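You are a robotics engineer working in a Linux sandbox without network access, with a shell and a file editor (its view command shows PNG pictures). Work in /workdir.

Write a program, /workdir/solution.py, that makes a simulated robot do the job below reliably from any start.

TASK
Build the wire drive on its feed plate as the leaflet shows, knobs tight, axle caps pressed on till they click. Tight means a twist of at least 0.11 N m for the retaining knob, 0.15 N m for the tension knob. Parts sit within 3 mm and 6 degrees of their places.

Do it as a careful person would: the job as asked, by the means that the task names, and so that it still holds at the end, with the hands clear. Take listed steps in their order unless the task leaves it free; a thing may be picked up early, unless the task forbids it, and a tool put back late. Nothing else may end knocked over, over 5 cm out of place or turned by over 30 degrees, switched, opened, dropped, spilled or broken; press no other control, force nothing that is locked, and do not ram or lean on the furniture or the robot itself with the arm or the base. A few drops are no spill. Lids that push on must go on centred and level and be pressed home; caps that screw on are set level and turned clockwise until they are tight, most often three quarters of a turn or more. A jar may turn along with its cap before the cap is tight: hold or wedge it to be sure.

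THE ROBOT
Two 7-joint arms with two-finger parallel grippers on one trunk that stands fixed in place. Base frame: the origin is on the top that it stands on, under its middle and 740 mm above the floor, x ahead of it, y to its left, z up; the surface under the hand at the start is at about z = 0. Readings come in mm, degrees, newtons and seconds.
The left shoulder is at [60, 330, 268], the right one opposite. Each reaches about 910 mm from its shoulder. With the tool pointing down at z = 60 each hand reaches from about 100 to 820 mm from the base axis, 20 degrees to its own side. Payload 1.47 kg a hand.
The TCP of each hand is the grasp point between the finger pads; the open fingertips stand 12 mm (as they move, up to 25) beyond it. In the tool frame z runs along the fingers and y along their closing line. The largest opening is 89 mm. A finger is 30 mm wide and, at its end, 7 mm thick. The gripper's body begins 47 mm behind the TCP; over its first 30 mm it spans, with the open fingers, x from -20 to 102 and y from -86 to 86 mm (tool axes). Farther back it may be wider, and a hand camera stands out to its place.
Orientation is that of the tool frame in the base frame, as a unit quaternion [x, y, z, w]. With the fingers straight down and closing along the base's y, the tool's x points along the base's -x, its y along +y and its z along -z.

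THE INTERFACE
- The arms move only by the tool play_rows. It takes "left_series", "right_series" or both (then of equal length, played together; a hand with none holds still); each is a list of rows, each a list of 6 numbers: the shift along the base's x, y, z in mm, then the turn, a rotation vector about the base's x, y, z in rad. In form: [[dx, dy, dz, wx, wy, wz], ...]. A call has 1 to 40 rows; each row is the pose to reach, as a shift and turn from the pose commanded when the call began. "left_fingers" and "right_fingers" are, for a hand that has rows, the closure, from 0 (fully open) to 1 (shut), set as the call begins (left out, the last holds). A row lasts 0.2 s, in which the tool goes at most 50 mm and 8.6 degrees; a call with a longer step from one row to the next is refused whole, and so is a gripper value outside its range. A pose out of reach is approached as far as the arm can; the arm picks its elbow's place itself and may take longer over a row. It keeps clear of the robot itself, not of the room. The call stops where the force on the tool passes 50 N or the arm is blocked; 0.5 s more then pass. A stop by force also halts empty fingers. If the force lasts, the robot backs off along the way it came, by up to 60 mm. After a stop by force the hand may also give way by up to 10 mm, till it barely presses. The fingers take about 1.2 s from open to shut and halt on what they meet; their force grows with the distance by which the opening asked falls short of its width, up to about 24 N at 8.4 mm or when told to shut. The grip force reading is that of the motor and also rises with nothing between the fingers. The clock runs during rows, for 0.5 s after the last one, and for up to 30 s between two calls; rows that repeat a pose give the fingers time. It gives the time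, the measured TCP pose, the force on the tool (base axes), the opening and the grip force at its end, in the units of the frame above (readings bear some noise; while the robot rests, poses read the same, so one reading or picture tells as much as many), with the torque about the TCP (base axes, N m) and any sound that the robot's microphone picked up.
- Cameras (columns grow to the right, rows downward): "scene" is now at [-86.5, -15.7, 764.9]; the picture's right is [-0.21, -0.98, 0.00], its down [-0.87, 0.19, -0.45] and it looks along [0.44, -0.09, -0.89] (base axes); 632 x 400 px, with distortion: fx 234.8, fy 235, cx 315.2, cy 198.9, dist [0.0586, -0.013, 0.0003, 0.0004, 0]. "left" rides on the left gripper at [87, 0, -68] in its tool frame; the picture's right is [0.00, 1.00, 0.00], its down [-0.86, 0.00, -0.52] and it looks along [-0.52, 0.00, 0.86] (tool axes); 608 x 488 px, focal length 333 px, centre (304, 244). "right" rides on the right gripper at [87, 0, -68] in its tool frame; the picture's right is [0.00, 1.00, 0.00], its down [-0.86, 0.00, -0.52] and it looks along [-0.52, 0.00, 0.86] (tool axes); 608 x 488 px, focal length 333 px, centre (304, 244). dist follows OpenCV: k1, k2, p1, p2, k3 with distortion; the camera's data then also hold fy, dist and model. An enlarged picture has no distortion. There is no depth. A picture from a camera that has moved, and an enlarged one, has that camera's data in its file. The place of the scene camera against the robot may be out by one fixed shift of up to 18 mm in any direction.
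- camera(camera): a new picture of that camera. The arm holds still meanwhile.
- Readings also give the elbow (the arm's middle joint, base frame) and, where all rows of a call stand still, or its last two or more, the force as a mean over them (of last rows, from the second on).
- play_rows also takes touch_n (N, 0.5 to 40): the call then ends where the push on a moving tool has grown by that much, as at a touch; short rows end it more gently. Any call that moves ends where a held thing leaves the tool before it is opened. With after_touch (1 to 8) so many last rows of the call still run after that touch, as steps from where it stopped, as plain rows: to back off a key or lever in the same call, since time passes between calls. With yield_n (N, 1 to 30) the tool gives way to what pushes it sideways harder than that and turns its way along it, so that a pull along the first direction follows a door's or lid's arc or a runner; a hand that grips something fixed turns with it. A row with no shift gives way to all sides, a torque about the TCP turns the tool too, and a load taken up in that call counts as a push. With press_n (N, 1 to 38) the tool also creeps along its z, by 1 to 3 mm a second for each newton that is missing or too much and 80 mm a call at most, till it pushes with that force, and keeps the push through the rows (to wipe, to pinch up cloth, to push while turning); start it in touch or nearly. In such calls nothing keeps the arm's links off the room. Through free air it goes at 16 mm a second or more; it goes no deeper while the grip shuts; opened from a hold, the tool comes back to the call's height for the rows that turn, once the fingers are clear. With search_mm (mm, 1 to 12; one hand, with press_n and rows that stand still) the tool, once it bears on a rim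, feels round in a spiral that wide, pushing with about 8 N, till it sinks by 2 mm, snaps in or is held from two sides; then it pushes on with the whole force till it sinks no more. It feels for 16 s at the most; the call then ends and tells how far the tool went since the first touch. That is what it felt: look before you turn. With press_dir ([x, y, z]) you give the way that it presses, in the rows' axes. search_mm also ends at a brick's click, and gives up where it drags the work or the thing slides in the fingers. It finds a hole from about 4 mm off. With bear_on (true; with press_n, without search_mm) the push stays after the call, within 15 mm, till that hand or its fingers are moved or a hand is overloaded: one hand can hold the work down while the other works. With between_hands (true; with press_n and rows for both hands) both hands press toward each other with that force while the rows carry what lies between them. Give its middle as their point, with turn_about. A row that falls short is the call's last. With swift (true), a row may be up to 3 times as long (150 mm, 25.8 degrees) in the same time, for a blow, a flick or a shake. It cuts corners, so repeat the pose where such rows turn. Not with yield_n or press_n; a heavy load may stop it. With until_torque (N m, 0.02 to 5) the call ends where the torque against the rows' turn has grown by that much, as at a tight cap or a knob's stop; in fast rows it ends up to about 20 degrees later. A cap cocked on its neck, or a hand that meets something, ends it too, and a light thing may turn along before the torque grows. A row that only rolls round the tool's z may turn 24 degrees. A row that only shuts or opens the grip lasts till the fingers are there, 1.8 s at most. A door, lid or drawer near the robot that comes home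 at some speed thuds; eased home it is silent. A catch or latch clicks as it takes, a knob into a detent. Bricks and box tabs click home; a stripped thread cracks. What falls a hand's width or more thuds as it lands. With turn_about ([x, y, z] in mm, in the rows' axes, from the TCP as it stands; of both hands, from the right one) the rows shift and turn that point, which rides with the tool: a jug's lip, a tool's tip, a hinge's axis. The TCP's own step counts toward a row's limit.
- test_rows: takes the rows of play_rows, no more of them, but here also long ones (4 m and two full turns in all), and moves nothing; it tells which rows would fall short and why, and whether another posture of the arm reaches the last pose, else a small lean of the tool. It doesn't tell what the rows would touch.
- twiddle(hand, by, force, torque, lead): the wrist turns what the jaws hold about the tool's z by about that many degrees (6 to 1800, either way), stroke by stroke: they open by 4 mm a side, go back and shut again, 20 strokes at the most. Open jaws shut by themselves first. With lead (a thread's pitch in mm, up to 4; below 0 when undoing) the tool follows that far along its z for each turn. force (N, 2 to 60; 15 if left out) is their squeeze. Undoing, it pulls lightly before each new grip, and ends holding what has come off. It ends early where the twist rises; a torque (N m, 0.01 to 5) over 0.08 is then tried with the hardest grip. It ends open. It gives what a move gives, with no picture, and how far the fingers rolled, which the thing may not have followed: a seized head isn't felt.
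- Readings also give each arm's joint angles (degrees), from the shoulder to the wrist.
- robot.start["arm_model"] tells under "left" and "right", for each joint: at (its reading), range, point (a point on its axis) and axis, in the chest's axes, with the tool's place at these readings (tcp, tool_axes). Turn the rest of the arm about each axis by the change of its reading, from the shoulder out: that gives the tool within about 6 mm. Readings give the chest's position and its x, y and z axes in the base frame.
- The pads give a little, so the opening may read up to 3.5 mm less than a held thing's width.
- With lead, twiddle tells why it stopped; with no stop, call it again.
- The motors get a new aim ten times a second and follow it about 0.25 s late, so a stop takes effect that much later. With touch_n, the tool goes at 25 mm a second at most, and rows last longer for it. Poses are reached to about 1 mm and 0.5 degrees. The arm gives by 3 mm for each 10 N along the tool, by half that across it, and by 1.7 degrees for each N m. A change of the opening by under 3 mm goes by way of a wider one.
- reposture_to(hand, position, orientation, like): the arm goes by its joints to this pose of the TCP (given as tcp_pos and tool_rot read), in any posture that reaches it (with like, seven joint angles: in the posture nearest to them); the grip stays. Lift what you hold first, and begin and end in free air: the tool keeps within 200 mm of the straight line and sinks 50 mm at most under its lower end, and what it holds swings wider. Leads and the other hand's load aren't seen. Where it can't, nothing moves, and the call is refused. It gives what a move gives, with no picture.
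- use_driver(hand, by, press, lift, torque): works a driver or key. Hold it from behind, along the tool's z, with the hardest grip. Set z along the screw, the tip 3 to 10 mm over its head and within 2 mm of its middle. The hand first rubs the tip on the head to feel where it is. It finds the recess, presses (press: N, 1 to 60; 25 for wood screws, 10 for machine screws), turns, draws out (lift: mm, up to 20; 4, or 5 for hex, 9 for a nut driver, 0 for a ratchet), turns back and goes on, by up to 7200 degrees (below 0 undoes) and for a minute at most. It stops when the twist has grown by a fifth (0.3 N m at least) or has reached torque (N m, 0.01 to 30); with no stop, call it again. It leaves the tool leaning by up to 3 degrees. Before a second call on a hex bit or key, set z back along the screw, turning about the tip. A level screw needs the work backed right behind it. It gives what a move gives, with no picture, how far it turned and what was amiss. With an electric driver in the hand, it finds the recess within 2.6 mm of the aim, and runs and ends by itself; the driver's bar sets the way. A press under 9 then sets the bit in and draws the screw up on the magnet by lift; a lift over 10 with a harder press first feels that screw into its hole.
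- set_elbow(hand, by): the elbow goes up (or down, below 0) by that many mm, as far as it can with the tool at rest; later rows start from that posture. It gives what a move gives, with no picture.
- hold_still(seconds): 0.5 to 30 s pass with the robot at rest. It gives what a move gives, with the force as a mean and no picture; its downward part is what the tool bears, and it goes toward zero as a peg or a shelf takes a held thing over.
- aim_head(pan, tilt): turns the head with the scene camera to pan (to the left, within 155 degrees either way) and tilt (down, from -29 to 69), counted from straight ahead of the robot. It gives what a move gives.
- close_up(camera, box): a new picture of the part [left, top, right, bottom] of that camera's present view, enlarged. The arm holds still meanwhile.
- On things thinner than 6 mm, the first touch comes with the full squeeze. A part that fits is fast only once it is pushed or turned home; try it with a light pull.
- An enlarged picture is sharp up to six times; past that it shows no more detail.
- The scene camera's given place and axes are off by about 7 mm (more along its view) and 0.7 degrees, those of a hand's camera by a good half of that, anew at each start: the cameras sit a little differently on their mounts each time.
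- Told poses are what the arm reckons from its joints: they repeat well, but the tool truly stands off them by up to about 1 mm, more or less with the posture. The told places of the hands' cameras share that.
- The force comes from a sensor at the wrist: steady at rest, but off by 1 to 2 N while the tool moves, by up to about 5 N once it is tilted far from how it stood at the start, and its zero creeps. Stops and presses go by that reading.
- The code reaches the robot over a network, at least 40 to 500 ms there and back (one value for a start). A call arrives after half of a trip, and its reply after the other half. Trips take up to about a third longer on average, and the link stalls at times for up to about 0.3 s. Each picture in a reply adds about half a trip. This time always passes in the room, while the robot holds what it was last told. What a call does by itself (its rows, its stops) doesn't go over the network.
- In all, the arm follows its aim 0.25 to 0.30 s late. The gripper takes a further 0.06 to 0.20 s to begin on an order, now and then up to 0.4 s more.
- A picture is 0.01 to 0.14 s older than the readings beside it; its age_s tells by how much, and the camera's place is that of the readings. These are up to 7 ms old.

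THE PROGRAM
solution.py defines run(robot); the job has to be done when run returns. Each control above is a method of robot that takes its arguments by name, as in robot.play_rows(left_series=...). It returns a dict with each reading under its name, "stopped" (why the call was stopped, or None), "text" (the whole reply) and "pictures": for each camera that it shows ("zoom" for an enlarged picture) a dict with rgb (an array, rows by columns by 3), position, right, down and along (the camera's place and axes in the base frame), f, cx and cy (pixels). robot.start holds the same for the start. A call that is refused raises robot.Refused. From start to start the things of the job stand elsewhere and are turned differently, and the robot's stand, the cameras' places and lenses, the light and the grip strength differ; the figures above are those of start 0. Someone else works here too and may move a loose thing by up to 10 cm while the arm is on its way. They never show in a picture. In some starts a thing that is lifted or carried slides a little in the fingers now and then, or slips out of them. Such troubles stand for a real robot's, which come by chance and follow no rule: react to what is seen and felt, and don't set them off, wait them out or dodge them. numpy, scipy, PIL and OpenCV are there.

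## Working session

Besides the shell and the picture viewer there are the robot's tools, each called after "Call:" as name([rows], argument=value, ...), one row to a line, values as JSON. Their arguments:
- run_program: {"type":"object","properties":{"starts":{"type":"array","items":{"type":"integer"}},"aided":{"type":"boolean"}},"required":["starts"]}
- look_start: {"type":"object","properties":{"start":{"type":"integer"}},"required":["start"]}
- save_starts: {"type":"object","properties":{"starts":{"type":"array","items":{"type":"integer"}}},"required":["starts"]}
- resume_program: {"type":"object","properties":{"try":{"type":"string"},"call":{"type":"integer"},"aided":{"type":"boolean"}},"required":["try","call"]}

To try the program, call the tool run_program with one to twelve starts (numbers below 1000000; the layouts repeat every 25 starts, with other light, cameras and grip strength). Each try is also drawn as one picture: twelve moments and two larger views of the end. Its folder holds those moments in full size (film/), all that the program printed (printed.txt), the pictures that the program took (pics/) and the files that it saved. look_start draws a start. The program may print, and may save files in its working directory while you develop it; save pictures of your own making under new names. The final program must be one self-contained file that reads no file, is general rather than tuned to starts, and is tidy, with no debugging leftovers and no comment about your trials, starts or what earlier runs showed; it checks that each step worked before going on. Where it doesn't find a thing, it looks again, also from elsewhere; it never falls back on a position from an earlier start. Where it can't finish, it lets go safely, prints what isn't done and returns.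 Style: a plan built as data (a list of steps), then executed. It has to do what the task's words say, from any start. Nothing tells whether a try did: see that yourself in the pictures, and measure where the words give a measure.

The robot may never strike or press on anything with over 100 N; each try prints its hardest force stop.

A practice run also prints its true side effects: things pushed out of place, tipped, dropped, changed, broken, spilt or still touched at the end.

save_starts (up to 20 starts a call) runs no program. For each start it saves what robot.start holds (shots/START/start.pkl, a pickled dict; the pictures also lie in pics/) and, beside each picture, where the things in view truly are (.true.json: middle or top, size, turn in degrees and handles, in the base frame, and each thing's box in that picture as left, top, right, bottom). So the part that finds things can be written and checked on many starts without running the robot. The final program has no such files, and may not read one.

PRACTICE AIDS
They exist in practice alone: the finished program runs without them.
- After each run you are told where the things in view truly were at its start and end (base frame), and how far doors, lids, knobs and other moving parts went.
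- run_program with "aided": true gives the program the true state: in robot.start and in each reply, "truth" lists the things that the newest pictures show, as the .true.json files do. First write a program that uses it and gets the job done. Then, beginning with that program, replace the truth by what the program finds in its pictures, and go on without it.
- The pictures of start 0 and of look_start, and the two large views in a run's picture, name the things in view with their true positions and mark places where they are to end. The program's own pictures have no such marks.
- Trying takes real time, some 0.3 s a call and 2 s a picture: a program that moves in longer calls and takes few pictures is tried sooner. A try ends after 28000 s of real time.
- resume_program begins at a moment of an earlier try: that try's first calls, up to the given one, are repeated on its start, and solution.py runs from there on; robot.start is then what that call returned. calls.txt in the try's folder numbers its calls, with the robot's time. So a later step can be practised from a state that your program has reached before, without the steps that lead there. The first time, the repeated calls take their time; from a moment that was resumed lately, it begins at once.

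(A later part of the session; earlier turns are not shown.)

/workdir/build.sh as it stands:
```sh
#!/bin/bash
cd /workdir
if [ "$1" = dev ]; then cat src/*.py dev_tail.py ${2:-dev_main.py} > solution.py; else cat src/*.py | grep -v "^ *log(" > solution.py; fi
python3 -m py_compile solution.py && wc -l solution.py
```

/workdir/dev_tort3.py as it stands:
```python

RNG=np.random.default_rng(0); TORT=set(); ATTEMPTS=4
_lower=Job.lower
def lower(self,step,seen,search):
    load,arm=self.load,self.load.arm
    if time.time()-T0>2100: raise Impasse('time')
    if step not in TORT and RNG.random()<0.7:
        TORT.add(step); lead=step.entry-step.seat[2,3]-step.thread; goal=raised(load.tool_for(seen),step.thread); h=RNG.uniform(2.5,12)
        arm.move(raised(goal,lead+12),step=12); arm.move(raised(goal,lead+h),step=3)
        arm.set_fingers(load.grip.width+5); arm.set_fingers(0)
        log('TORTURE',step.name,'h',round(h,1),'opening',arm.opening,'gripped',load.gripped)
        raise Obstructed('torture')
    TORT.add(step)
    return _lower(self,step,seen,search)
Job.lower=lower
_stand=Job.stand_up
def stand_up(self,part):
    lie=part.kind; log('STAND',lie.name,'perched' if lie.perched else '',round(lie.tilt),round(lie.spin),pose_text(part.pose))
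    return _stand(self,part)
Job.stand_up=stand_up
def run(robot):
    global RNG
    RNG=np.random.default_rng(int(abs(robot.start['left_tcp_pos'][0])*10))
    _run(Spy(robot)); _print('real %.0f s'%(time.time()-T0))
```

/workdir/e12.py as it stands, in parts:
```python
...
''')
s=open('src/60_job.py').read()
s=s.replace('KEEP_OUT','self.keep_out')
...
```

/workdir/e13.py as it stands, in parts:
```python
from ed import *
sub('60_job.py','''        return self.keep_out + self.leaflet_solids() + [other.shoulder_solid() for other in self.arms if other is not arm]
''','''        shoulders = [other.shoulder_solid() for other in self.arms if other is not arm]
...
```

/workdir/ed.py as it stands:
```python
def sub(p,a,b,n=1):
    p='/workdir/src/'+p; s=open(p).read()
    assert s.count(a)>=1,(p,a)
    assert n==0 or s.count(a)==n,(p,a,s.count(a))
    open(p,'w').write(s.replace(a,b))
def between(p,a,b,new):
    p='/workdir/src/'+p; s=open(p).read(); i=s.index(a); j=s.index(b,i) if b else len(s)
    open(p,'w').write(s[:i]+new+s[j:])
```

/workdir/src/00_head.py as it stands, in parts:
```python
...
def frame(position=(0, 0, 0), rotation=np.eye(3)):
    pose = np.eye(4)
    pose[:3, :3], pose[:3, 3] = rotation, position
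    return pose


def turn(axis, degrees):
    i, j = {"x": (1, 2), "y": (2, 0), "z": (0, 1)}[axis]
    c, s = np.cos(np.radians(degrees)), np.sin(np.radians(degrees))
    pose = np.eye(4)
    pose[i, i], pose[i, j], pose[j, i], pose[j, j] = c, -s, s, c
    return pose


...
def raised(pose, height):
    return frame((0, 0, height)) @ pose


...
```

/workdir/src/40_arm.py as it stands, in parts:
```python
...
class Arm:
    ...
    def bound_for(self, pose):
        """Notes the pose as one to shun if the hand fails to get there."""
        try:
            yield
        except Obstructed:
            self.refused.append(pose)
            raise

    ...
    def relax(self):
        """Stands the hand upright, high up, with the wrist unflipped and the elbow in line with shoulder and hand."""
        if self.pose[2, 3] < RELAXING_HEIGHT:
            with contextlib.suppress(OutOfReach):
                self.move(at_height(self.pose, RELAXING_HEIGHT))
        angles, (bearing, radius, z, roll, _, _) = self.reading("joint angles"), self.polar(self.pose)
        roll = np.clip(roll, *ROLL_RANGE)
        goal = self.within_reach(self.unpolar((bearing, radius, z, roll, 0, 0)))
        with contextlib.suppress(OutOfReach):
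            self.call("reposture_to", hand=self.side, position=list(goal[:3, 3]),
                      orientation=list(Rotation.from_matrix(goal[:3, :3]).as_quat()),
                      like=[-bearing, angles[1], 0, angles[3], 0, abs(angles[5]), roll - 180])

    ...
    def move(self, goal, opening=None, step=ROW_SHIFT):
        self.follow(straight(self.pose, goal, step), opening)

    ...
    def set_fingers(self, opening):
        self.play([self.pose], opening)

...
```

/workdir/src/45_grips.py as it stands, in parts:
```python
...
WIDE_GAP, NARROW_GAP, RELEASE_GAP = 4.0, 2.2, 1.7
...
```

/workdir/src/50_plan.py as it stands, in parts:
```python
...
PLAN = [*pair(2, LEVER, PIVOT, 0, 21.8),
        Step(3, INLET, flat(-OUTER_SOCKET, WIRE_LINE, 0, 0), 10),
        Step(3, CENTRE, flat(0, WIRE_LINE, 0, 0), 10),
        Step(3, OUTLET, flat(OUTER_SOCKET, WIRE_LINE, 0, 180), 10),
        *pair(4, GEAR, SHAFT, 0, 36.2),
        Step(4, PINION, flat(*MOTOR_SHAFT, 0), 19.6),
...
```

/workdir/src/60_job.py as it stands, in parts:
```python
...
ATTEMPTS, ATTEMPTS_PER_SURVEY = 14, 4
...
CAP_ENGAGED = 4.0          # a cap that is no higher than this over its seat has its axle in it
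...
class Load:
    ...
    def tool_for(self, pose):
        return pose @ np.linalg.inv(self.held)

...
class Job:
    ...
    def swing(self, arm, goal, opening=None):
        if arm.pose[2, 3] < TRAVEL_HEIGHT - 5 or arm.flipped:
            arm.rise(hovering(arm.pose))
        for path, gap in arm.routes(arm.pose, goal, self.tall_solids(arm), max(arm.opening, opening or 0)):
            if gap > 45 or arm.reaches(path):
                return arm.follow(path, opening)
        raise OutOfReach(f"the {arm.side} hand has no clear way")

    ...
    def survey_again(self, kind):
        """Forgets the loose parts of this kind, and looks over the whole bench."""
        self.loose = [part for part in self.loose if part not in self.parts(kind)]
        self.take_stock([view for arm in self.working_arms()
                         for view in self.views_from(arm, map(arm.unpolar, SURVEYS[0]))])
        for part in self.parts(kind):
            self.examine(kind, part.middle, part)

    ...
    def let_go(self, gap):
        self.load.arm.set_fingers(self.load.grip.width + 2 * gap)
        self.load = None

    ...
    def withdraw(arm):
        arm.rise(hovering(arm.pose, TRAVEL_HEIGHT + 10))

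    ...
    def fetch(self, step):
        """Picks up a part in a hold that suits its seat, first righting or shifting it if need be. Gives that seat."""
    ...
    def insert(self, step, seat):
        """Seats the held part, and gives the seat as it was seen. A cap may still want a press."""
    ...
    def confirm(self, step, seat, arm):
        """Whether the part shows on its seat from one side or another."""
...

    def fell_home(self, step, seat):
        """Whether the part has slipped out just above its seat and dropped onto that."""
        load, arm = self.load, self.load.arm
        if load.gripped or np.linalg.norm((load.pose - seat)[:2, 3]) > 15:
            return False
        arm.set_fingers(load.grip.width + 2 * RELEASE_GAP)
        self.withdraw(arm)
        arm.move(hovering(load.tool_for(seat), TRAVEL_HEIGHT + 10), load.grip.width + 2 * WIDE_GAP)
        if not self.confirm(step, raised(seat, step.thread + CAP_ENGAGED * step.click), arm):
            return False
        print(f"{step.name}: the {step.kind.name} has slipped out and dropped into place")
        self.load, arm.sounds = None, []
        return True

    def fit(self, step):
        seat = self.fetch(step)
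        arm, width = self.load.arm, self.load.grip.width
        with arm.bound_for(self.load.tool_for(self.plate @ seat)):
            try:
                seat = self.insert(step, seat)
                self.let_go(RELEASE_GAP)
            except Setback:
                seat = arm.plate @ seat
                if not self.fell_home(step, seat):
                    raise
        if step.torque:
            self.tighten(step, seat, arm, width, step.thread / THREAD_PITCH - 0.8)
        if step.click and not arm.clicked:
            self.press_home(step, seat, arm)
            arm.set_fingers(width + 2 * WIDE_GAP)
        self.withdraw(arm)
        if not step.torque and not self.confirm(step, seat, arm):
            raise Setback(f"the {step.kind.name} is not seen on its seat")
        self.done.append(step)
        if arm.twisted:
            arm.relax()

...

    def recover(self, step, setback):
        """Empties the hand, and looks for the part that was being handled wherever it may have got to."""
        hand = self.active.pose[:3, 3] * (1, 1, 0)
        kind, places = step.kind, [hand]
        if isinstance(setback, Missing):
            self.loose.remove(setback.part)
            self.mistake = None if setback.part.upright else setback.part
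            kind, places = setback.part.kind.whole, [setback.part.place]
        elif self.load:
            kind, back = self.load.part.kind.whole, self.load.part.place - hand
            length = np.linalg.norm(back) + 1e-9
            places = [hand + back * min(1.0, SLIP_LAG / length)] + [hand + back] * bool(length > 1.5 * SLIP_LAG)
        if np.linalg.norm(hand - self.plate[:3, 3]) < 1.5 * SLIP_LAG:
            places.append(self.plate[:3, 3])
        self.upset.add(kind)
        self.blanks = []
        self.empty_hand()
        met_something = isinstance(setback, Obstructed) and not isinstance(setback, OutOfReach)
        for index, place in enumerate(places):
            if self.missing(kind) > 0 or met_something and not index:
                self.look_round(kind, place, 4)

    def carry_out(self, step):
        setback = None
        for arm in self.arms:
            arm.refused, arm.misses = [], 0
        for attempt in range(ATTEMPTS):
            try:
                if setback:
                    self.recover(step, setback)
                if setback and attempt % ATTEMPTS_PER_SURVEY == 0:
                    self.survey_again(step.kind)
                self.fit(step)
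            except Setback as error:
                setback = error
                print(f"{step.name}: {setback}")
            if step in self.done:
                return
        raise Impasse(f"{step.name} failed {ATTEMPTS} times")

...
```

```bash
cd /workdir; grep -n "TORTURE\|SEATED\|PRINT\|PRESSED" runs/050_start6/log.txt | cut -c1-150 | tail -32; n=$(grep -n "===== step 8: retaining knob on the torch" runs/050_start6/log.txt | cut -d: -f1); sed -n "$((n+14)),$((n+75))p" runs/050_start6/log.txt | grep -v "measure .* find_parts" | cut -c1-200; for s in 0 5; do grep -A3 "TORTURE.*\(inlet\|outlet\)" runs/050_start$s/log.txt | cut -c1-200; done
```

```text
583:PRINT step 4: carrier gear on the torch side: the carrier gear has slipped out and dropped into place
587:   SEATED step 4: carrier gear on the torch side [ 0.2  -0.31] 0.0 0.95
622:   SEATED step 4: motor pinion [0.5  0.35] -0.0 0.85
657:   SEATED step 5: drive roller on the wire-in side [0.34 0.12] -0.0 0.98
691:TORTURE step 5: drive roller on the torch side h 7.3 opening 0.0 gripped False
697:   SEATED step 5: drive roller on the torch side [-0.27  0.17] -0.0 0.99
698:PRINT step 5: drive roller on the torch side: the drive roller has slipped out and dropped into place
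702:   SEATED step 5: drive roller on the torch side [-0.28  0.17] -0.0 1.0
734:TORTURE step 6: pressure roller on the wire-in side h 11.3 opening 0.0 gripped False
740:   SEATED step 6: pressure roller on the wire-in side [-0.26  0.6 ] -0.0 0.99
741:PRINT step 6: pressure roller on the wire-in side: the pressure roller has slipped out and dropped into place
745:   SEATED step 6: pressure roller on the wire-in side [-0.27  0.62] -0.0 0.99
782:   SEATED step 6: pressure roller on the torch side [-0.46 -0.08] 0.0 0.99
811:TORTURE step 7: axle cap on the wire-in side h 6.6 opening 0.0 gripped False
817:   SEATED step 7: axle cap on the wire-in side [-0.03 -2.04] 0.0 0.97
818:PRINT step 7: axle cap on the wire-in side: the axle cap has slipped out and dropped into place
823:   PRESSED -1.2 ['snap']
829:   SEATED step 7: axle cap on the wire-in side [ 0.18 -0.48] 0.0 0.93
881:TORTURE step 7: axle cap on the torch side h 7.0 opening 0.0 gripped False
887:   SEATED step 7: axle cap on the torch side [-0.16 -2.01] 0.0 0.82
888:PRINT step 7: axle cap on the torch side: the axle cap has slipped out and dropped into place
893:   PRESSED -1.5 ['snap']
899:   SEATED step 7: axle cap on the torch side [-0.36 -0.72] 0.0 0.9
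927:TORTURE step 8: retaining knob on the wire-in side h 11.6 opening 0.0 gripped False
933:   SEATED step 8: retaining knob on the wire-in side [ 0.21 -0.18] -0.0 0.89
934:PRINT step 8: retaining knob on the wire-in side: the retaining knob has slipped out and dropped into place
955:   SEATED step 8: retaining knob on the wire-in side [0.03 0.08] -0.0 0.9
1007:TORTURE step 8: retaining knob on the torch side h 3.1 opening 26.7 gripped True
1008:PRINT step 8: retaining knob on the torch side: torture
1010:PRINT step 8: retaining knob on the torch side: the left hand was stopped: stopped in row 4 (left hand): the held thing left the tool; the comman
1474:PRINT Stopping: no retaining knob was found
1477:PRINT Not done: step 8: retaining knob on the torch side; step 9: tension knob on the wire-in side; step 9: tension knob on the torch side; step 
   measure 218 pick d [ 0.51  0.43 -0.  ] dyaw -0.00 tilt [0. 0.] share 0.98 n 55
#607 t1136 r1639  left 8 [ 26.5  33.6 118. ] {} -> [103.5, -185.2, 152.4] F [0.5, -0.3, 0.1] Mz -0.03 J 72 7 9 127 24 35 115 w 26.5  
#608 test_rows every row is in reach
#609 t1142 r1647  left 25 [182.9 589.6  -0.5] {} -> [285.8, 404.5, 151.5] F [0.7, -0.4, 0.2] Mz -0.04 J 18 -30 -38 151 -12 74 23 w 26.5  
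#610 t1144 r1649  left 5 [  0.6  -0.1 -67.6] {} -> [286.1, 405.2, 84.5] F [0.6, -0.7, 0.4] Mz -0.06 J 20 -20 -43 156 -11 58 19 w 26.5  
#611 t1147 r1653  left 12 [  0.    0.  -58.6] {'touch_n': 4} -> [285.8, 405.1, 34.2] F [0.5, -0.5, 1.3] Mz -0.06 J 24 -7 -46 159 -3 46 11 w 26.5 stopped in row 12 (left hand): the force on the tool ch
#612 t1149 r1656  left 1 [0. 0. 0.] {'left_fingers': 0.61} -> [285.9, 405.1, 34.2] F [0.8, -0.6, 0.3] Mz -0.05 J 24 -7 -46 159 -3 46 11 w 34.8  
#613 t1151 r1659  left 8 [ 37.4  22.  121. ] {} -> [323.7, 426.5, 155.1] F [0.4, -0.5, 0.4] Mz -0.04 J 20 -20 -40 143 -8 72 17 w 34.8  
#614 t1153 r1660  left 5 [  0.    0.  105.1] {} -> [323.3, 426.5, 260.0] F [0.6, -0.3, 0.2] Mz -0.04 J 20 -27 -36 131 -9 91 21 w 34.8  
#615 t1155 r1661 reposture_to left 0  {'hand': 'left'} -> [323.5, 426.1, 259.8] F [0.3, 0.0, 0.5] Mz 0.01 J -36 -40 13 145 8 75 1 w 34.8  
#616 t1156 r1662  left 1 [0. 0. 0.] {'left_fingers': 0.61} -> [323.5, 426.0, 259.7] F [0.2, -0.2, 0.6] Mz 0.0 J -36 -41 13 146 8 75 1 w 34.8  
   choice left cost 2.6 grip 0.0 [279.64 400.65  30.11] yaw -160.10 tilt [-0. -0.] [249.67 107.49 106.11] yaw -149.94 tilt [-0. -0.]
#617 test_rows every row is in reach
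#618 test_rows every row is in reach
#619 t1158 r1663  left 5 [ -44.1  -24.9 -114.5] {'left_fingers': 0.61} -> [279.3, 401.8, 145.2] F [0.2, -0.1, 1.0] Mz 0.01 J -30 -47 12 168 10 59 -7 w 34.8  
#620 camera left
   measure 219 locate d [-0.59 -0.02 -0.  ] dyaw 0.00 tilt [0. 0.] share 0.57 n 63
#621 t1160 r1667  left 6 [ -0.6  -0.7 -75.9] {} -> [278.0, 400.6, 69.4] F [0.5, 0.0, 0.4] Mz -0.01 J -28 -34 14 176 13 38 -7 w 34.8  
#622 close_up left
   measure 220 locate d [-0.18  0.2   0.  ] dyaw -0.00 tilt [0. 0.] share 0.92 n 63
#623 t1162 r1671  left 5 [  0.6   0.4 -23.7] {} -> [279.5, 401.1, 45.0] F [0.3, -0.1, 0.6] Mz 0.0 J -28 -26 15 176 13 29 -7 w 34.8  
#624 t1163 r1672  left 3 [ -0.9  -0.1 -14.3] {'touch_n': 5} -> [278.7, 400.7, 31.2] F [0.3, 0.0, 0.6] Mz 0.0 J -28 -21 16 177 13 24 -6 w 34.8  
#625 t1165 r1673  left 1 [0. 0. 0.] {'left_fingers': 1.0} -> [278.7, 400.7, 31.3] F [0.0, 0.2, 1.1] Mz 0.0 J -28 -21 16 177 13 24 -6 w 26.7  
#626 close_up left
   measure 221 pick d [ 0.05 -0.19  0.  ] dyaw 0.00 tilt [0. 0.] share 0.92 n 59
#627 t1168 r1678  left 8 [ -0.1  -0.7 118. ] {} -> [278.1, 400.3, 149.2] F [0.3, 0.3, 0.5] Mz -0.01 J -30 -49 13 168 11 60 -7 w 26.7  
#628 t1170 r1680  left 10 [ -28.9 -292.3    0.1] {} -> [249.0, 107.5, 149.4] F [0.3, 0.3, 0.5] Mz 0.0 J -4 -46 52 155 39 64 48 w 26.7  
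#629 close_up left
   measure 222 sight d [-0.01 -0.12 -0.01] dyaw -0.01 tilt [-0.  0.] share 1.00 n 51
   measure 223 track d [ 0.02  0.02 -0.05] dyaw -0.00 tilt [ 0.31 -0.03] share 0.93 n 58
   TRACK retaining knob [-0.07 -0.02  0.05] 0.93
#630 t1172 r1685  left 4 [ -0.    0.3 -19.9] {} -> [249.4, 108.4, 129.5] F [0.3, -0.1, 0.7] Mz -0.01 J -4 -44 55 157 41 60 47 w 26.7  
#631 t1174 r1686  left 5 [-0.4 -0.6 -8.9] {} -> [248.7, 107.7, 120.4] F [0.2, 0.0, 0.8] Mz 0.0 J -5 -44 56 158 43 58 46 w 26.7  
#632 t1175 r1687  left 1 [0. 0. 0.] {'left_fingers': 0.64} -> [248.7, 107.7, 120.4] F [0.3, 0.0, 0.7] Mz 0.0 J -5 -44 56 158 43 58 46 w 31.6  
#633 t1176 r1688  left 1 [0. 0. 0.] {'left_fingers': 1.0} -> [248.8, 107.7, 120.5] F [0.1, 0.1, 1.0] Mz -0.02 J -5 -44 56 158 43 58 46 w 26.7  
TORTURE step 8: retaining knob on the torch side h 3.1 opening 26.7 gripped True
PRINT step 8: retaining knob on the torch side: torture
#634 t1178 r1689  left 4 [ 0.   0.  28.8] {} -> [248.4, 108.4, 147.0] F [0.3, 0.0, 0.7] Mz 0.0 J -4 -47 52 156 40 64 47 w 0.0 stopped in row 4 (left hand): the held thing left the tool; the commanded 
PRINT step 8: retaining knob on the torch side: the left hand was stopped: stopped in row 4 (left hand): the held thing left the tool; the commanded pose is now the measured one
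#635 t1179 r1690  left 1 [0. 0. 0.] {'left_fingers': 0.96} -> [248.7, 108.4, 147.8] F [0.4, -0.1, 0.9] Mz -0.01 J -4 -47 52 156 40 64 47 w 4.1  
#636 t1180 r1691  left 3 [-0.   0.   7.7] {} -> [248.6, 108.3, 155.3] F [0.2, 0.0, 0.5] Mz 0.0 J -3 -48 51 156 39 65 47 w 4.1  
#637 t1184 r1694  left 15 [ 20.1 199.1  75.2] {'left_fingers': 0.0} -> [268.4, 307.4, 230.4] F [0.3, -0.1, 0.9] Mz 0.01 J -37 -66 41 153 22 88 95 w 88.8  
#638 camera left
   SUSPECTS retaining knob []
#639 t1189 r1700  left 18 [53.4 -6.1  0.1] {'left_fingers': 0.0} -> [322.3, 301.0, 230.2] F [0.5, 0.3, 0.6] Mz -0.01 J 1 -59 5 164 6 60 -5 w 88.8  
#640 camera left
   SUSPECTS retaining knob []
#641 t1194 r1706  left 18 [-53.1   6.4   0.2] {'left_fingers': 0.0} -> [268.6, 307.6, 231.2] F [0.5, -0.2, 0.2] Mz -0.02 J 36 -58 -33 153 -13 84 -106 w 88.8  
#642 camera left
   SUSPECTS retaining knob []
#643 t1199 r1713  left 21 [-169.1  383.    52.2] {} -> [99.5, 690.8, 283.1] F [-0.1, 0.8, 0.8] Mz 0.0 J -26 -41 -47 132 -25 74 -34 w 88.8  
#644 t1204 r1717  left 21 [-522.9 -231.    47.5] {} -> [-422.9, 459.5, 330.6] F [0.3, 0.0, 0.7] Mz 0.01 J -56 -22 -94 94 -22 85 17 w 88.8  
#645 t1207 r1719 reposture_to left 0  {'hand': 'left'} -> [-422.7, 459.5, 330.1] F [0.2, -0.2, 0.3] Mz 0.01 J -158 4 -7 95 1 81 0 w 88.8  
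#646 test_rows every row is in reach
#647 t1214 r1724  right 31 [ 924.5 -217.2  -54.7] {'right_fingers': 0.0} -> [502.3, -676.4, 275.6] F [0.4, 0.4, -0.9] Mz -0.01 J -81 14 48 99 -12 64 7 w 88.8  
#648 t1221 r1730  right 30 [-232.8  983.7  -45.9] {'right_fingers': 0.0} -> [268.7, 306.7, 229.2] F [0.7, 0.3, -0.7] Mz 0.02 J 31 44 61 80 -44 64 23 w 88.8  
#649 camera right
TORTURE step 3: inlet guide on the wire-in side h 5.9 opening 11.8 gripped True
PRINT step 3: inlet guide on the wire-in side: torture
#118 t277 r422  right 5 [ 0.   0.  51.8] {} -> [269.9, 15.2, 159.7] F [-0.1, -0.1, -0.2] Mz 0.0 J 35 -7 24 136 4 52 -34 w 11.8  
#119 test_rows every row is in reach
TORTURE step 3: outlet guide on the torch side h 2.8 opening 11.9 gripped True
PRINT step 3: outlet guide on the torch side: torture
#183 t363 r569  left 5 [ 0.   0.  54.9] {} -> [320.1, -85.5, 160.0] F [-0.2, 0.2, -0.4] Mz 0.0 J 48 9 11 118 -3 54 -30 w 11.9  
#184 test_rows every row is in reach
```

```bash
cd /workdir && cat > e14.py <<'E'
from ed import *
s=open('src/60_job.py').read()
a=s.index('    def fell_home('); b=s.index('        if step.torque:\n            self.tighten')
s=s[:a]+'''    def fit(self, step):
        seat = self.fetch(step)
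        arm, width = self.load.arm, self.load.grip.width
        with arm.bound_for(self.load.tool_for(self.plate @ seat)):
            seat = self.insert(step, seat)
        self.let_go(RELEASE_GAP)
        self.finish(step, seat, arm, width)

    def finish(self, step, seat, arm, width):
        """Tightens or presses the part under the open hand, if its step asks for that, and checks it."""
'''+s[b:]
open('src/60_job.py','w').write(s)
sub('60_job.py','''    def recover(self, step, setback):
''','''    def fell_home(self, step):
        """Whether the part has slipped out just above its seat and dropped onto that."""
        load, arm = self.load, self.load.arm
        seat = arm.plate @ step.seat
        shift = (seat - load.pose)[:3, 3] * (1, 1, 0)
        if load.part.kind is not step.kind or load.gripped or np.linalg.norm(shift) > 15:
            return False
        arm.set_fingers(load.grip.width + 2 * RELEASE_GAP)
        self.withdraw(arm)
        arm.move(frame(shift) @ arm.pose, load.grip.width + 2 * WIDE_GAP)
        return self.confirm(step, raised(seat, step.thread + CAP_ENGAGED * step.click), arm)

    def recover(self, step, setback):
''')
sub('60_job.py','''    def carry_out(self, step):
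''','''    def try_again(self, step, setback, attempt):
        if self.load and self.fell_home(step):
            arm, width = self.load.arm, self.load.grip.width
            self.load, arm.sounds = None, []
            return self.finish(step, arm.plate @ step.seat, arm, width)
        self.recover(step, setback)
        if attempt % ATTEMPTS_PER_SURVEY == 0:
            self.survey_again(step.kind)
        self.fit(step)

    def carry_out(self, step):
''')
sub('60_job.py','''                if setback:
                    self.recover(step, setback)
                if setback and attempt % ATTEMPTS_PER_SURVEY == 0:
                    self.survey_again(step.kind)
                self.fit(step)
''','''                if setback:
                    self.try_again(step, setback, attempt)
                else:
                    self.fit(step)
''')
E
python3 e14.py && sed -n '/def confirm/,$p' src/60_job.py
sed -e 's/RNG.random()<0.7/True/' -e 's/h=RNG.uniform(2.5,12)/h=3.0 if step.kind is RETAINING_KNOB else 9.0/' -e 's/>2100/>700/' -e 's/ATTEMPTS=4/ATTEMPTS=3/' dev_tort3.py > dev_tort4.py
cat >> dev_tort4.py <<'E'
_n=int(os.getcwd().split('start')[-1]) if 'start' in os.getcwd() else 0
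PLAN[:]=[PLAN[0],PLAN[3],PLAN[12]] if _n==0 else [PLAN[5],PLAN[8],PLAN[14]]
E
./build.sh dev dev_tort4.py
```

```text
    def confirm(self, step, seat, arm):
        """Whether the part shows on its seat from one side or another."""
        for angle in (0, 60, 120):
            roll = arm.polar(arm.pose)[3]
            if angle:
                self.swing(arm, arm.pose @ turn("z", angle * arm.sign * np.sign(roll - 180)))
            if self.is_seated(step, seat, arm):
                return True
        return False

    def fit(self, step):
        seat = self.fetch(step)
        arm, width = self.load.arm, self.load.grip.width
        with arm.bound_for(self.load.tool_for(self.plate @ seat)):
            seat = self.insert(step, seat)
        self.let_go(RELEASE_GAP)
        self.finish(step, seat, arm, width)

    def finish(self, step, seat, arm, width):
        """Tightens or presses the part under the open hand, if its step asks for that, and checks it."""
        if step.torque:
            self.tighten(step, seat, arm, width, step.thread / THREAD_PITCH - 0.8)
        if step.click and not arm.clicked:
            self.press_home(step, seat, arm)
            arm.set_fingers(width + 2 * WIDE_GAP)
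        self.withdraw(arm)
        if not step.torque and not self.confirm(step, seat, arm):
            raise Setback(f"the {step.kind.name} is not seen on its seat")
        self.done.append(step)
        if arm.twisted:
            arm.relax()

    # -------- setbacks

    def empty_hand(self):
        """Leaves the working hand empty and in the air."""
        arm = self.active
        if self.load and self.load.gripped:
            arm.rise(raised(arm.pose, max(0.0, CARRY_HEIGHT - self.load.pose[2, 3])))
            return self.put_down()
        self.load = None
        arm.set_fingers(min(arm.opening + 2 * RELEASE_GAP, FULL_OPENING))
        self.withdraw(arm)

    def fell_home(self, step):
        """Whether the part has slipped out just above its seat and dropped onto that."""
        load, arm = self.load, self.load.arm
        seat = arm.plate @ step.seat
        shift = (seat - load.pose)[:3, 3] * (1, 1, 0)
        if load.part.kind is not step.kind or load.gripped or np.linalg.norm(shift) > 15:
            return False
        arm.set_fingers(load.grip.width + 2 * RELEASE_GAP)
        self.withdraw(arm)
        arm.move(frame(shift) @ arm.pose, load.grip.width + 2 * WIDE_GAP)
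        return self.confirm(step, raised(seat, step.thread + CAP_ENGAGED * step.click), arm)

    def recover(self, step, setback):
        """Empties the hand, and looks for the part that was being handled wherever it may have got to."""
        hand = self.active.pose[:3, 3] * (1, 1, 0)
        kind, places = step.kind, [hand]
        if isinstance(setback, Missing):
            self.loose.remove(setback.part)
            self.mistake = None if setback.part.upright else setback.part
            kind, places = setback.part.kind.whole, [setback.part.place]
        elif self.load:
            kind, back = self.load.part.kind.whole, self.load.part.place - hand
            length = np.linalg.norm(back) + 1e-9
            places = [hand + back * min(1.0, SLIP_LAG / length)] + [hand + back] * bool(length > 1.5 * SLIP_LAG)
        if np.linalg.norm(hand - self.plate[:3, 3]) < 1.5 * SLIP_LAG:
            places.append(self.plate[:3, 3])
        self.upset.add(kind)
        self.blanks = []
        self.empty_hand()
        met_something = isinstance(setback, Obstructed) and not isinstance(setback, OutOfReach)
        for index, place in enumerate(places):
            if self.missing(kind) > 0 or met_something and not index:
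                self.look_round(kind, place, 4)

    def try_again(self, step, setback, attempt):
        if self.load and self.fell_home(step):
            arm, width = self.load.arm, self.load.grip.width
            self.load, arm.sounds = None, []
            return self.finish(step, arm.plate @ step.seat, arm, width)
        self.recover(step, setback)
        if attempt % ATTEMPTS_PER_SURVEY == 0:
            self.survey_again(step.kind)
        self.fit(step)

    def carry_out(self, step):
        setback = None
        for arm in self.arms:
            arm.refused, arm.misses = [], 0
        for attempt in range(ATTEMPTS):
            try:
                if setback:
                    self.try_again(step, setback, attempt)
                else:
                    self.fit(step)
            except Setback as error:
                setback = error
                print(f"{step.name}: {setback}")
            if step in self.done:
                return
        raise Impasse(f"{step.name} failed {ATTEMPTS} times")

    def stand_clear(self):
        for release in (self.empty_hand, self.set_down):
            if self.load:
                with contextlib.suppress(Setback):
                    release()
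        for arm in self.arms:
            with contextlib.suppress(Setback):
                arm.move(at_height(arm.pose, max(arm.pose[2, 3], RELAXING_HEIGHT)))


def run(robot):
    job = Job(robot)
    try:
        job.survey()
        for step in PLAN:
            job.carry_out(step)
    except (Setback, Impasse, robot.Refused) as error:
        print(f"Stopping: {error}")
    job.stand_clear()
    undone = [step.name for step in PLAN if step not in job.done]
    print("Not done: " + "; ".join(undone) if undone else "The wire drive is built.")
2352 solution.py
```

```bash
cd /workdir && python3 - <<'E'
from ed import *
sub('60_job.py','''                self.swing(arm, arm.pose @ turn("z", angle * arm.sign * np.sign(roll - 180)))
''','''                with contextlib.suppress(OutOfReach):
                    self.swing(arm, arm.pose @ turn("z", angle * arm.sign * np.sign(roll - 180)))
''')
E
./build.sh dev dev_tort4.py
```

```text
2353 solution.py
```

Call:
run_program(starts=[0,6])

```text
start 0: the program ran to its end; ended at 418 s after 176 calls; force stops 0; side effects: none; picture: runs/051_start0/film.png
truly, at the start (base frame, mm): pressure lever middle [90.0, 137.0, 17.0], turned -64.0 degrees; carrier gear middle [98.0, -37.0, 5.0], turned 75.0 degrees; grooved drive roller middle [269.0, 145.0, 8.0], turned -28.0 degrees; smooth pressure roller middle [359.0, 179.0, 8.0], turned -103.0 degrees; pressure lever middle [435.0, -332.0, 17.0], turned -6.0 degrees; carrier gear middle [184.0, -305.0, 5.0], turned -115.0 degrees; grooved drive roller middle [419.0, -171.0, 8.0], turned -89.0 degrees; smooth pressure roller middle [588.0, -397.0, 8.0], turned -11.0 degrees; motor pinion middle [449.0, 105.0, 13.0], turned 2.0 degrees; inlet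 guide middle [412.0, 47.0, 18.0], turned 92.0 degrees; centre guide middle [145.0, -180.0, 18.0], turned 169.0 degrees; outlet guide middle [257.0, -288.0, 18.0], turned 66.0 degrees; gear guard middle [210.0, 273.0, 15.0], turned -45.0 degrees; retaining knob middle [367.0, -6.0, 8.0], turned 121.0 degrees; tension knob middle [373.0, 102.0, 20.0], turned 108.0 degrees; axle cap middle [177.0, 55.0, 7.0], turned 20.0 degrees
truly, at the end (base frame, mm): pressure lever middle [90.0, 137.0, 17.0], turned -64.0 degrees; carrier gear middle [98.0, -37.0, 5.0], turned 75.0 degrees; grooved drive roller middle [269.0, 145.0, 8.0], turned -28.0 degrees; smooth pressure roller middle [359.0, 179.0, 8.0], turned -103.0 degrees; pressure lever middle [290.0, 0.0, 67.0], turned 88.0 degrees; carrier gear middle [184.0, -305.0, 5.0], turned -115.0 degrees; grooved drive roller middle [419.0, -171.0, 8.0], turned -89.0 degrees; smooth pressure roller middle [588.0, -397.0, 8.0], turned -11.0 degrees; motor pinion middle [449.0, 105.0, 13.0], turned 2.0 degrees; inlet guide middle [412.0, 47.0, 18.0], turned 92.0 degrees; centre guide middle [270.0, -60.0, 68.0], turned 90.0 degrees; outlet guide middle [257.0, -288.0, 18.0], turned 66.0 degrees; gear guard middle [210.0, 273.0, 15.0], turned -45.0 degrees; retaining knob middle [367.0, -6.0, 8.0], turned 121.0 degrees; tension knob middle [373.0, 102.0, 20.0], turned 108.0 degrees; axle cap middle [177.0, 55.0, 7.0], turned 20.0 degrees
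step 2: pressure lever on the wire-in side: torture
step 3: centre guide: torture
step 7: axle cap on the wire-in side: torture
The wire drive is built.
real 577 s

start 6: the program ran to its end; ended at 372 s after 167 calls; force stops 0; side effects: none; picture: runs/051_start6/film.png
truly, at the start (base frame, mm): pressure lever middle [151.0, 127.0, 17.0], turned 89.0 degrees; carrier gear middle [166.0, 286.0, 5.0], turned -179.0 degrees; grooved drive roller middle [523.0, 459.0, 8.0], turned -158.0 degrees; smooth pressure roller middle [149.0, 13.0, 8.0], turned -138.0 degrees; pressure lever middle [337.0, 47.0, 17.0], turned -77.0 degrees; carrier gear middle [245.0, -74.0, 5.0], turned 32.0 degrees; grooved drive roller middle [414.0, -50.0, 8.0], turned -11.0 degrees; smooth pressure roller middle [522.0, -160.0, 8.0], turned 161.0 degrees; motor pinion middle [407.0, 237.0, 13.0], turned 139.0 degrees; inlet guide middle [492.0, 199.0, 18.0], turned 132.0 degrees; centre guide middle [184.0, -79.0, 18.0], turned -109.0 degrees; outlet guide middle [473.0, 66.0, 18.0], turned -137.0 degrees; gear guard middle [445.0, 360.0, 15.0], turned 120.0 degrees; retaining knob middle [71.0, -226.0, 8.0], turned 92.0 degrees; tension knob middle [344.0, -178.0, 20.0], turned -94.0 degrees; axle cap middle [456.0, 4.0, 7.0], turned 144.0 degrees
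truly, at the end (base frame, mm): pressure lever middle [151.0, 127.0, 17.0], turned 89.0 degrees; carrier gear middle [166.0, 286.0, 5.0], turned -179.0 degrees; grooved drive roller middle [249.0, 172.0, 68.0], turned 126.0 degrees; smooth pressure roller middle [149.0, 13.0, 8.0], turned -138.0 degrees; pressure lever middle [337.0, 47.0, 17.0], turned -77.0 degrees; carrier gear middle [249.0, 172.0, 55.0], turned -16.0 degrees; grooved drive roller middle [414.0, -50.0, 8.0], turned -11.0 degrees; smooth pressure roller middle [522.0, -160.0, 8.0], turned 161.0 degrees; motor pinion middle [407.0, 237.0, 13.0], turned 139.0 degrees; centre guide middle [184.0, -79.0, 18.0], turned -109.0 degrees; outlet guide middle [473.0, 66.0, 18.0], turned -137.0 degrees; gear guard middle [445.0, 360.0, 15.0], turned 120.0 degrees; retaining knob middle [249.0, 172.0, 85.0], turned -69.0 degrees; tension knob middle [78.0, 490.0, 20.0], turned -107.0 degrees; axle cap middle [234.0, 404.0, 7.0], turned 179.0 degrees; retaining knob middle [71.0, -226.0, 8.0], turned 92.0 degrees
step 4: carrier gear on the wire-in side: torture
step 5: drive roller on the wire-in side: torture
step 8: retaining knob on the wire-in side: torture
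The wire drive is built.
real 555 s
```

```bash
cd /workdir && grep -h "TORTURE\|SEATED\|PRESSED\|rose to" runs/051_start*/log.txt | cut -c1-130; ./build.sh && cp -r src src_bak10 && cp solution.py final_v3.py && awk 'length>120' solution.py | wc -l && grep -c "torture\|pickle\|open(" solution.py
```

```text
TORTURE step 2: pressure lever on the wire-in side h 9.0 opening 0.0 gripped False
   SEATED step 2: pressure lever on the wire-in side [-0.31 -0.1 ] -1.9 0.97
   SEATED step 2: pressure lever on the wire-in side [-0.22  0.2 ] -1.8 0.99
TORTURE step 3: centre guide h 9.0 opening 11.8 gripped True
   SEATED step 3: centre guide [-0.43 -0.56] -0.6 0.98
TORTURE step 7: axle cap on the wire-in side h 9.0 opening 0.0 gripped False
   SEATED step 7: axle cap on the wire-in side [-2.27 -2.2 ] 0.0 0.78
   PRESSED -0.9 ['snap']
   SEATED step 7: axle cap on the wire-in side [-1.08 -0.25] 0.0 0.97
TORTURE step 4: carrier gear on the wire-in side h 9.0 opening 0.0 gripped False
   SEATED step 4: carrier gear on the wire-in side [-0.03 -0.05] 0.0 1.0
   SEATED step 4: carrier gear on the wire-in side [-0.03 -0.06] 0.0 0.99
TORTURE step 5: drive roller on the wire-in side h 9.0 opening 0.0 gripped False
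   SEATED step 5: drive roller on the wire-in side [-0.12 -0.23] 0.0 1.0
   SEATED step 5: drive roller on the wire-in side [-0.14 -0.24] -0.0 1.0
TORTURE step 8: retaining knob on the wire-in side h 3.0 opening 26.5 gripped True
#163 t367 r546 twiddle left 0  {'hand': 'left', 'by': 720, 'torque': 0.19, 'lead': 1.0} -> [249.1, 171.9, 114.5] F [0.3, -0.2, 0.2
   TEXT fingers rolled: 205.0 | strokes: 3 | stopped: the twist at the wrist rose to the torque asked for
   SEATED step 8: retaining knob on the wire-in side [ 0.15 -0.11] -0.0 0.89
2248 solution.py
0
0
```

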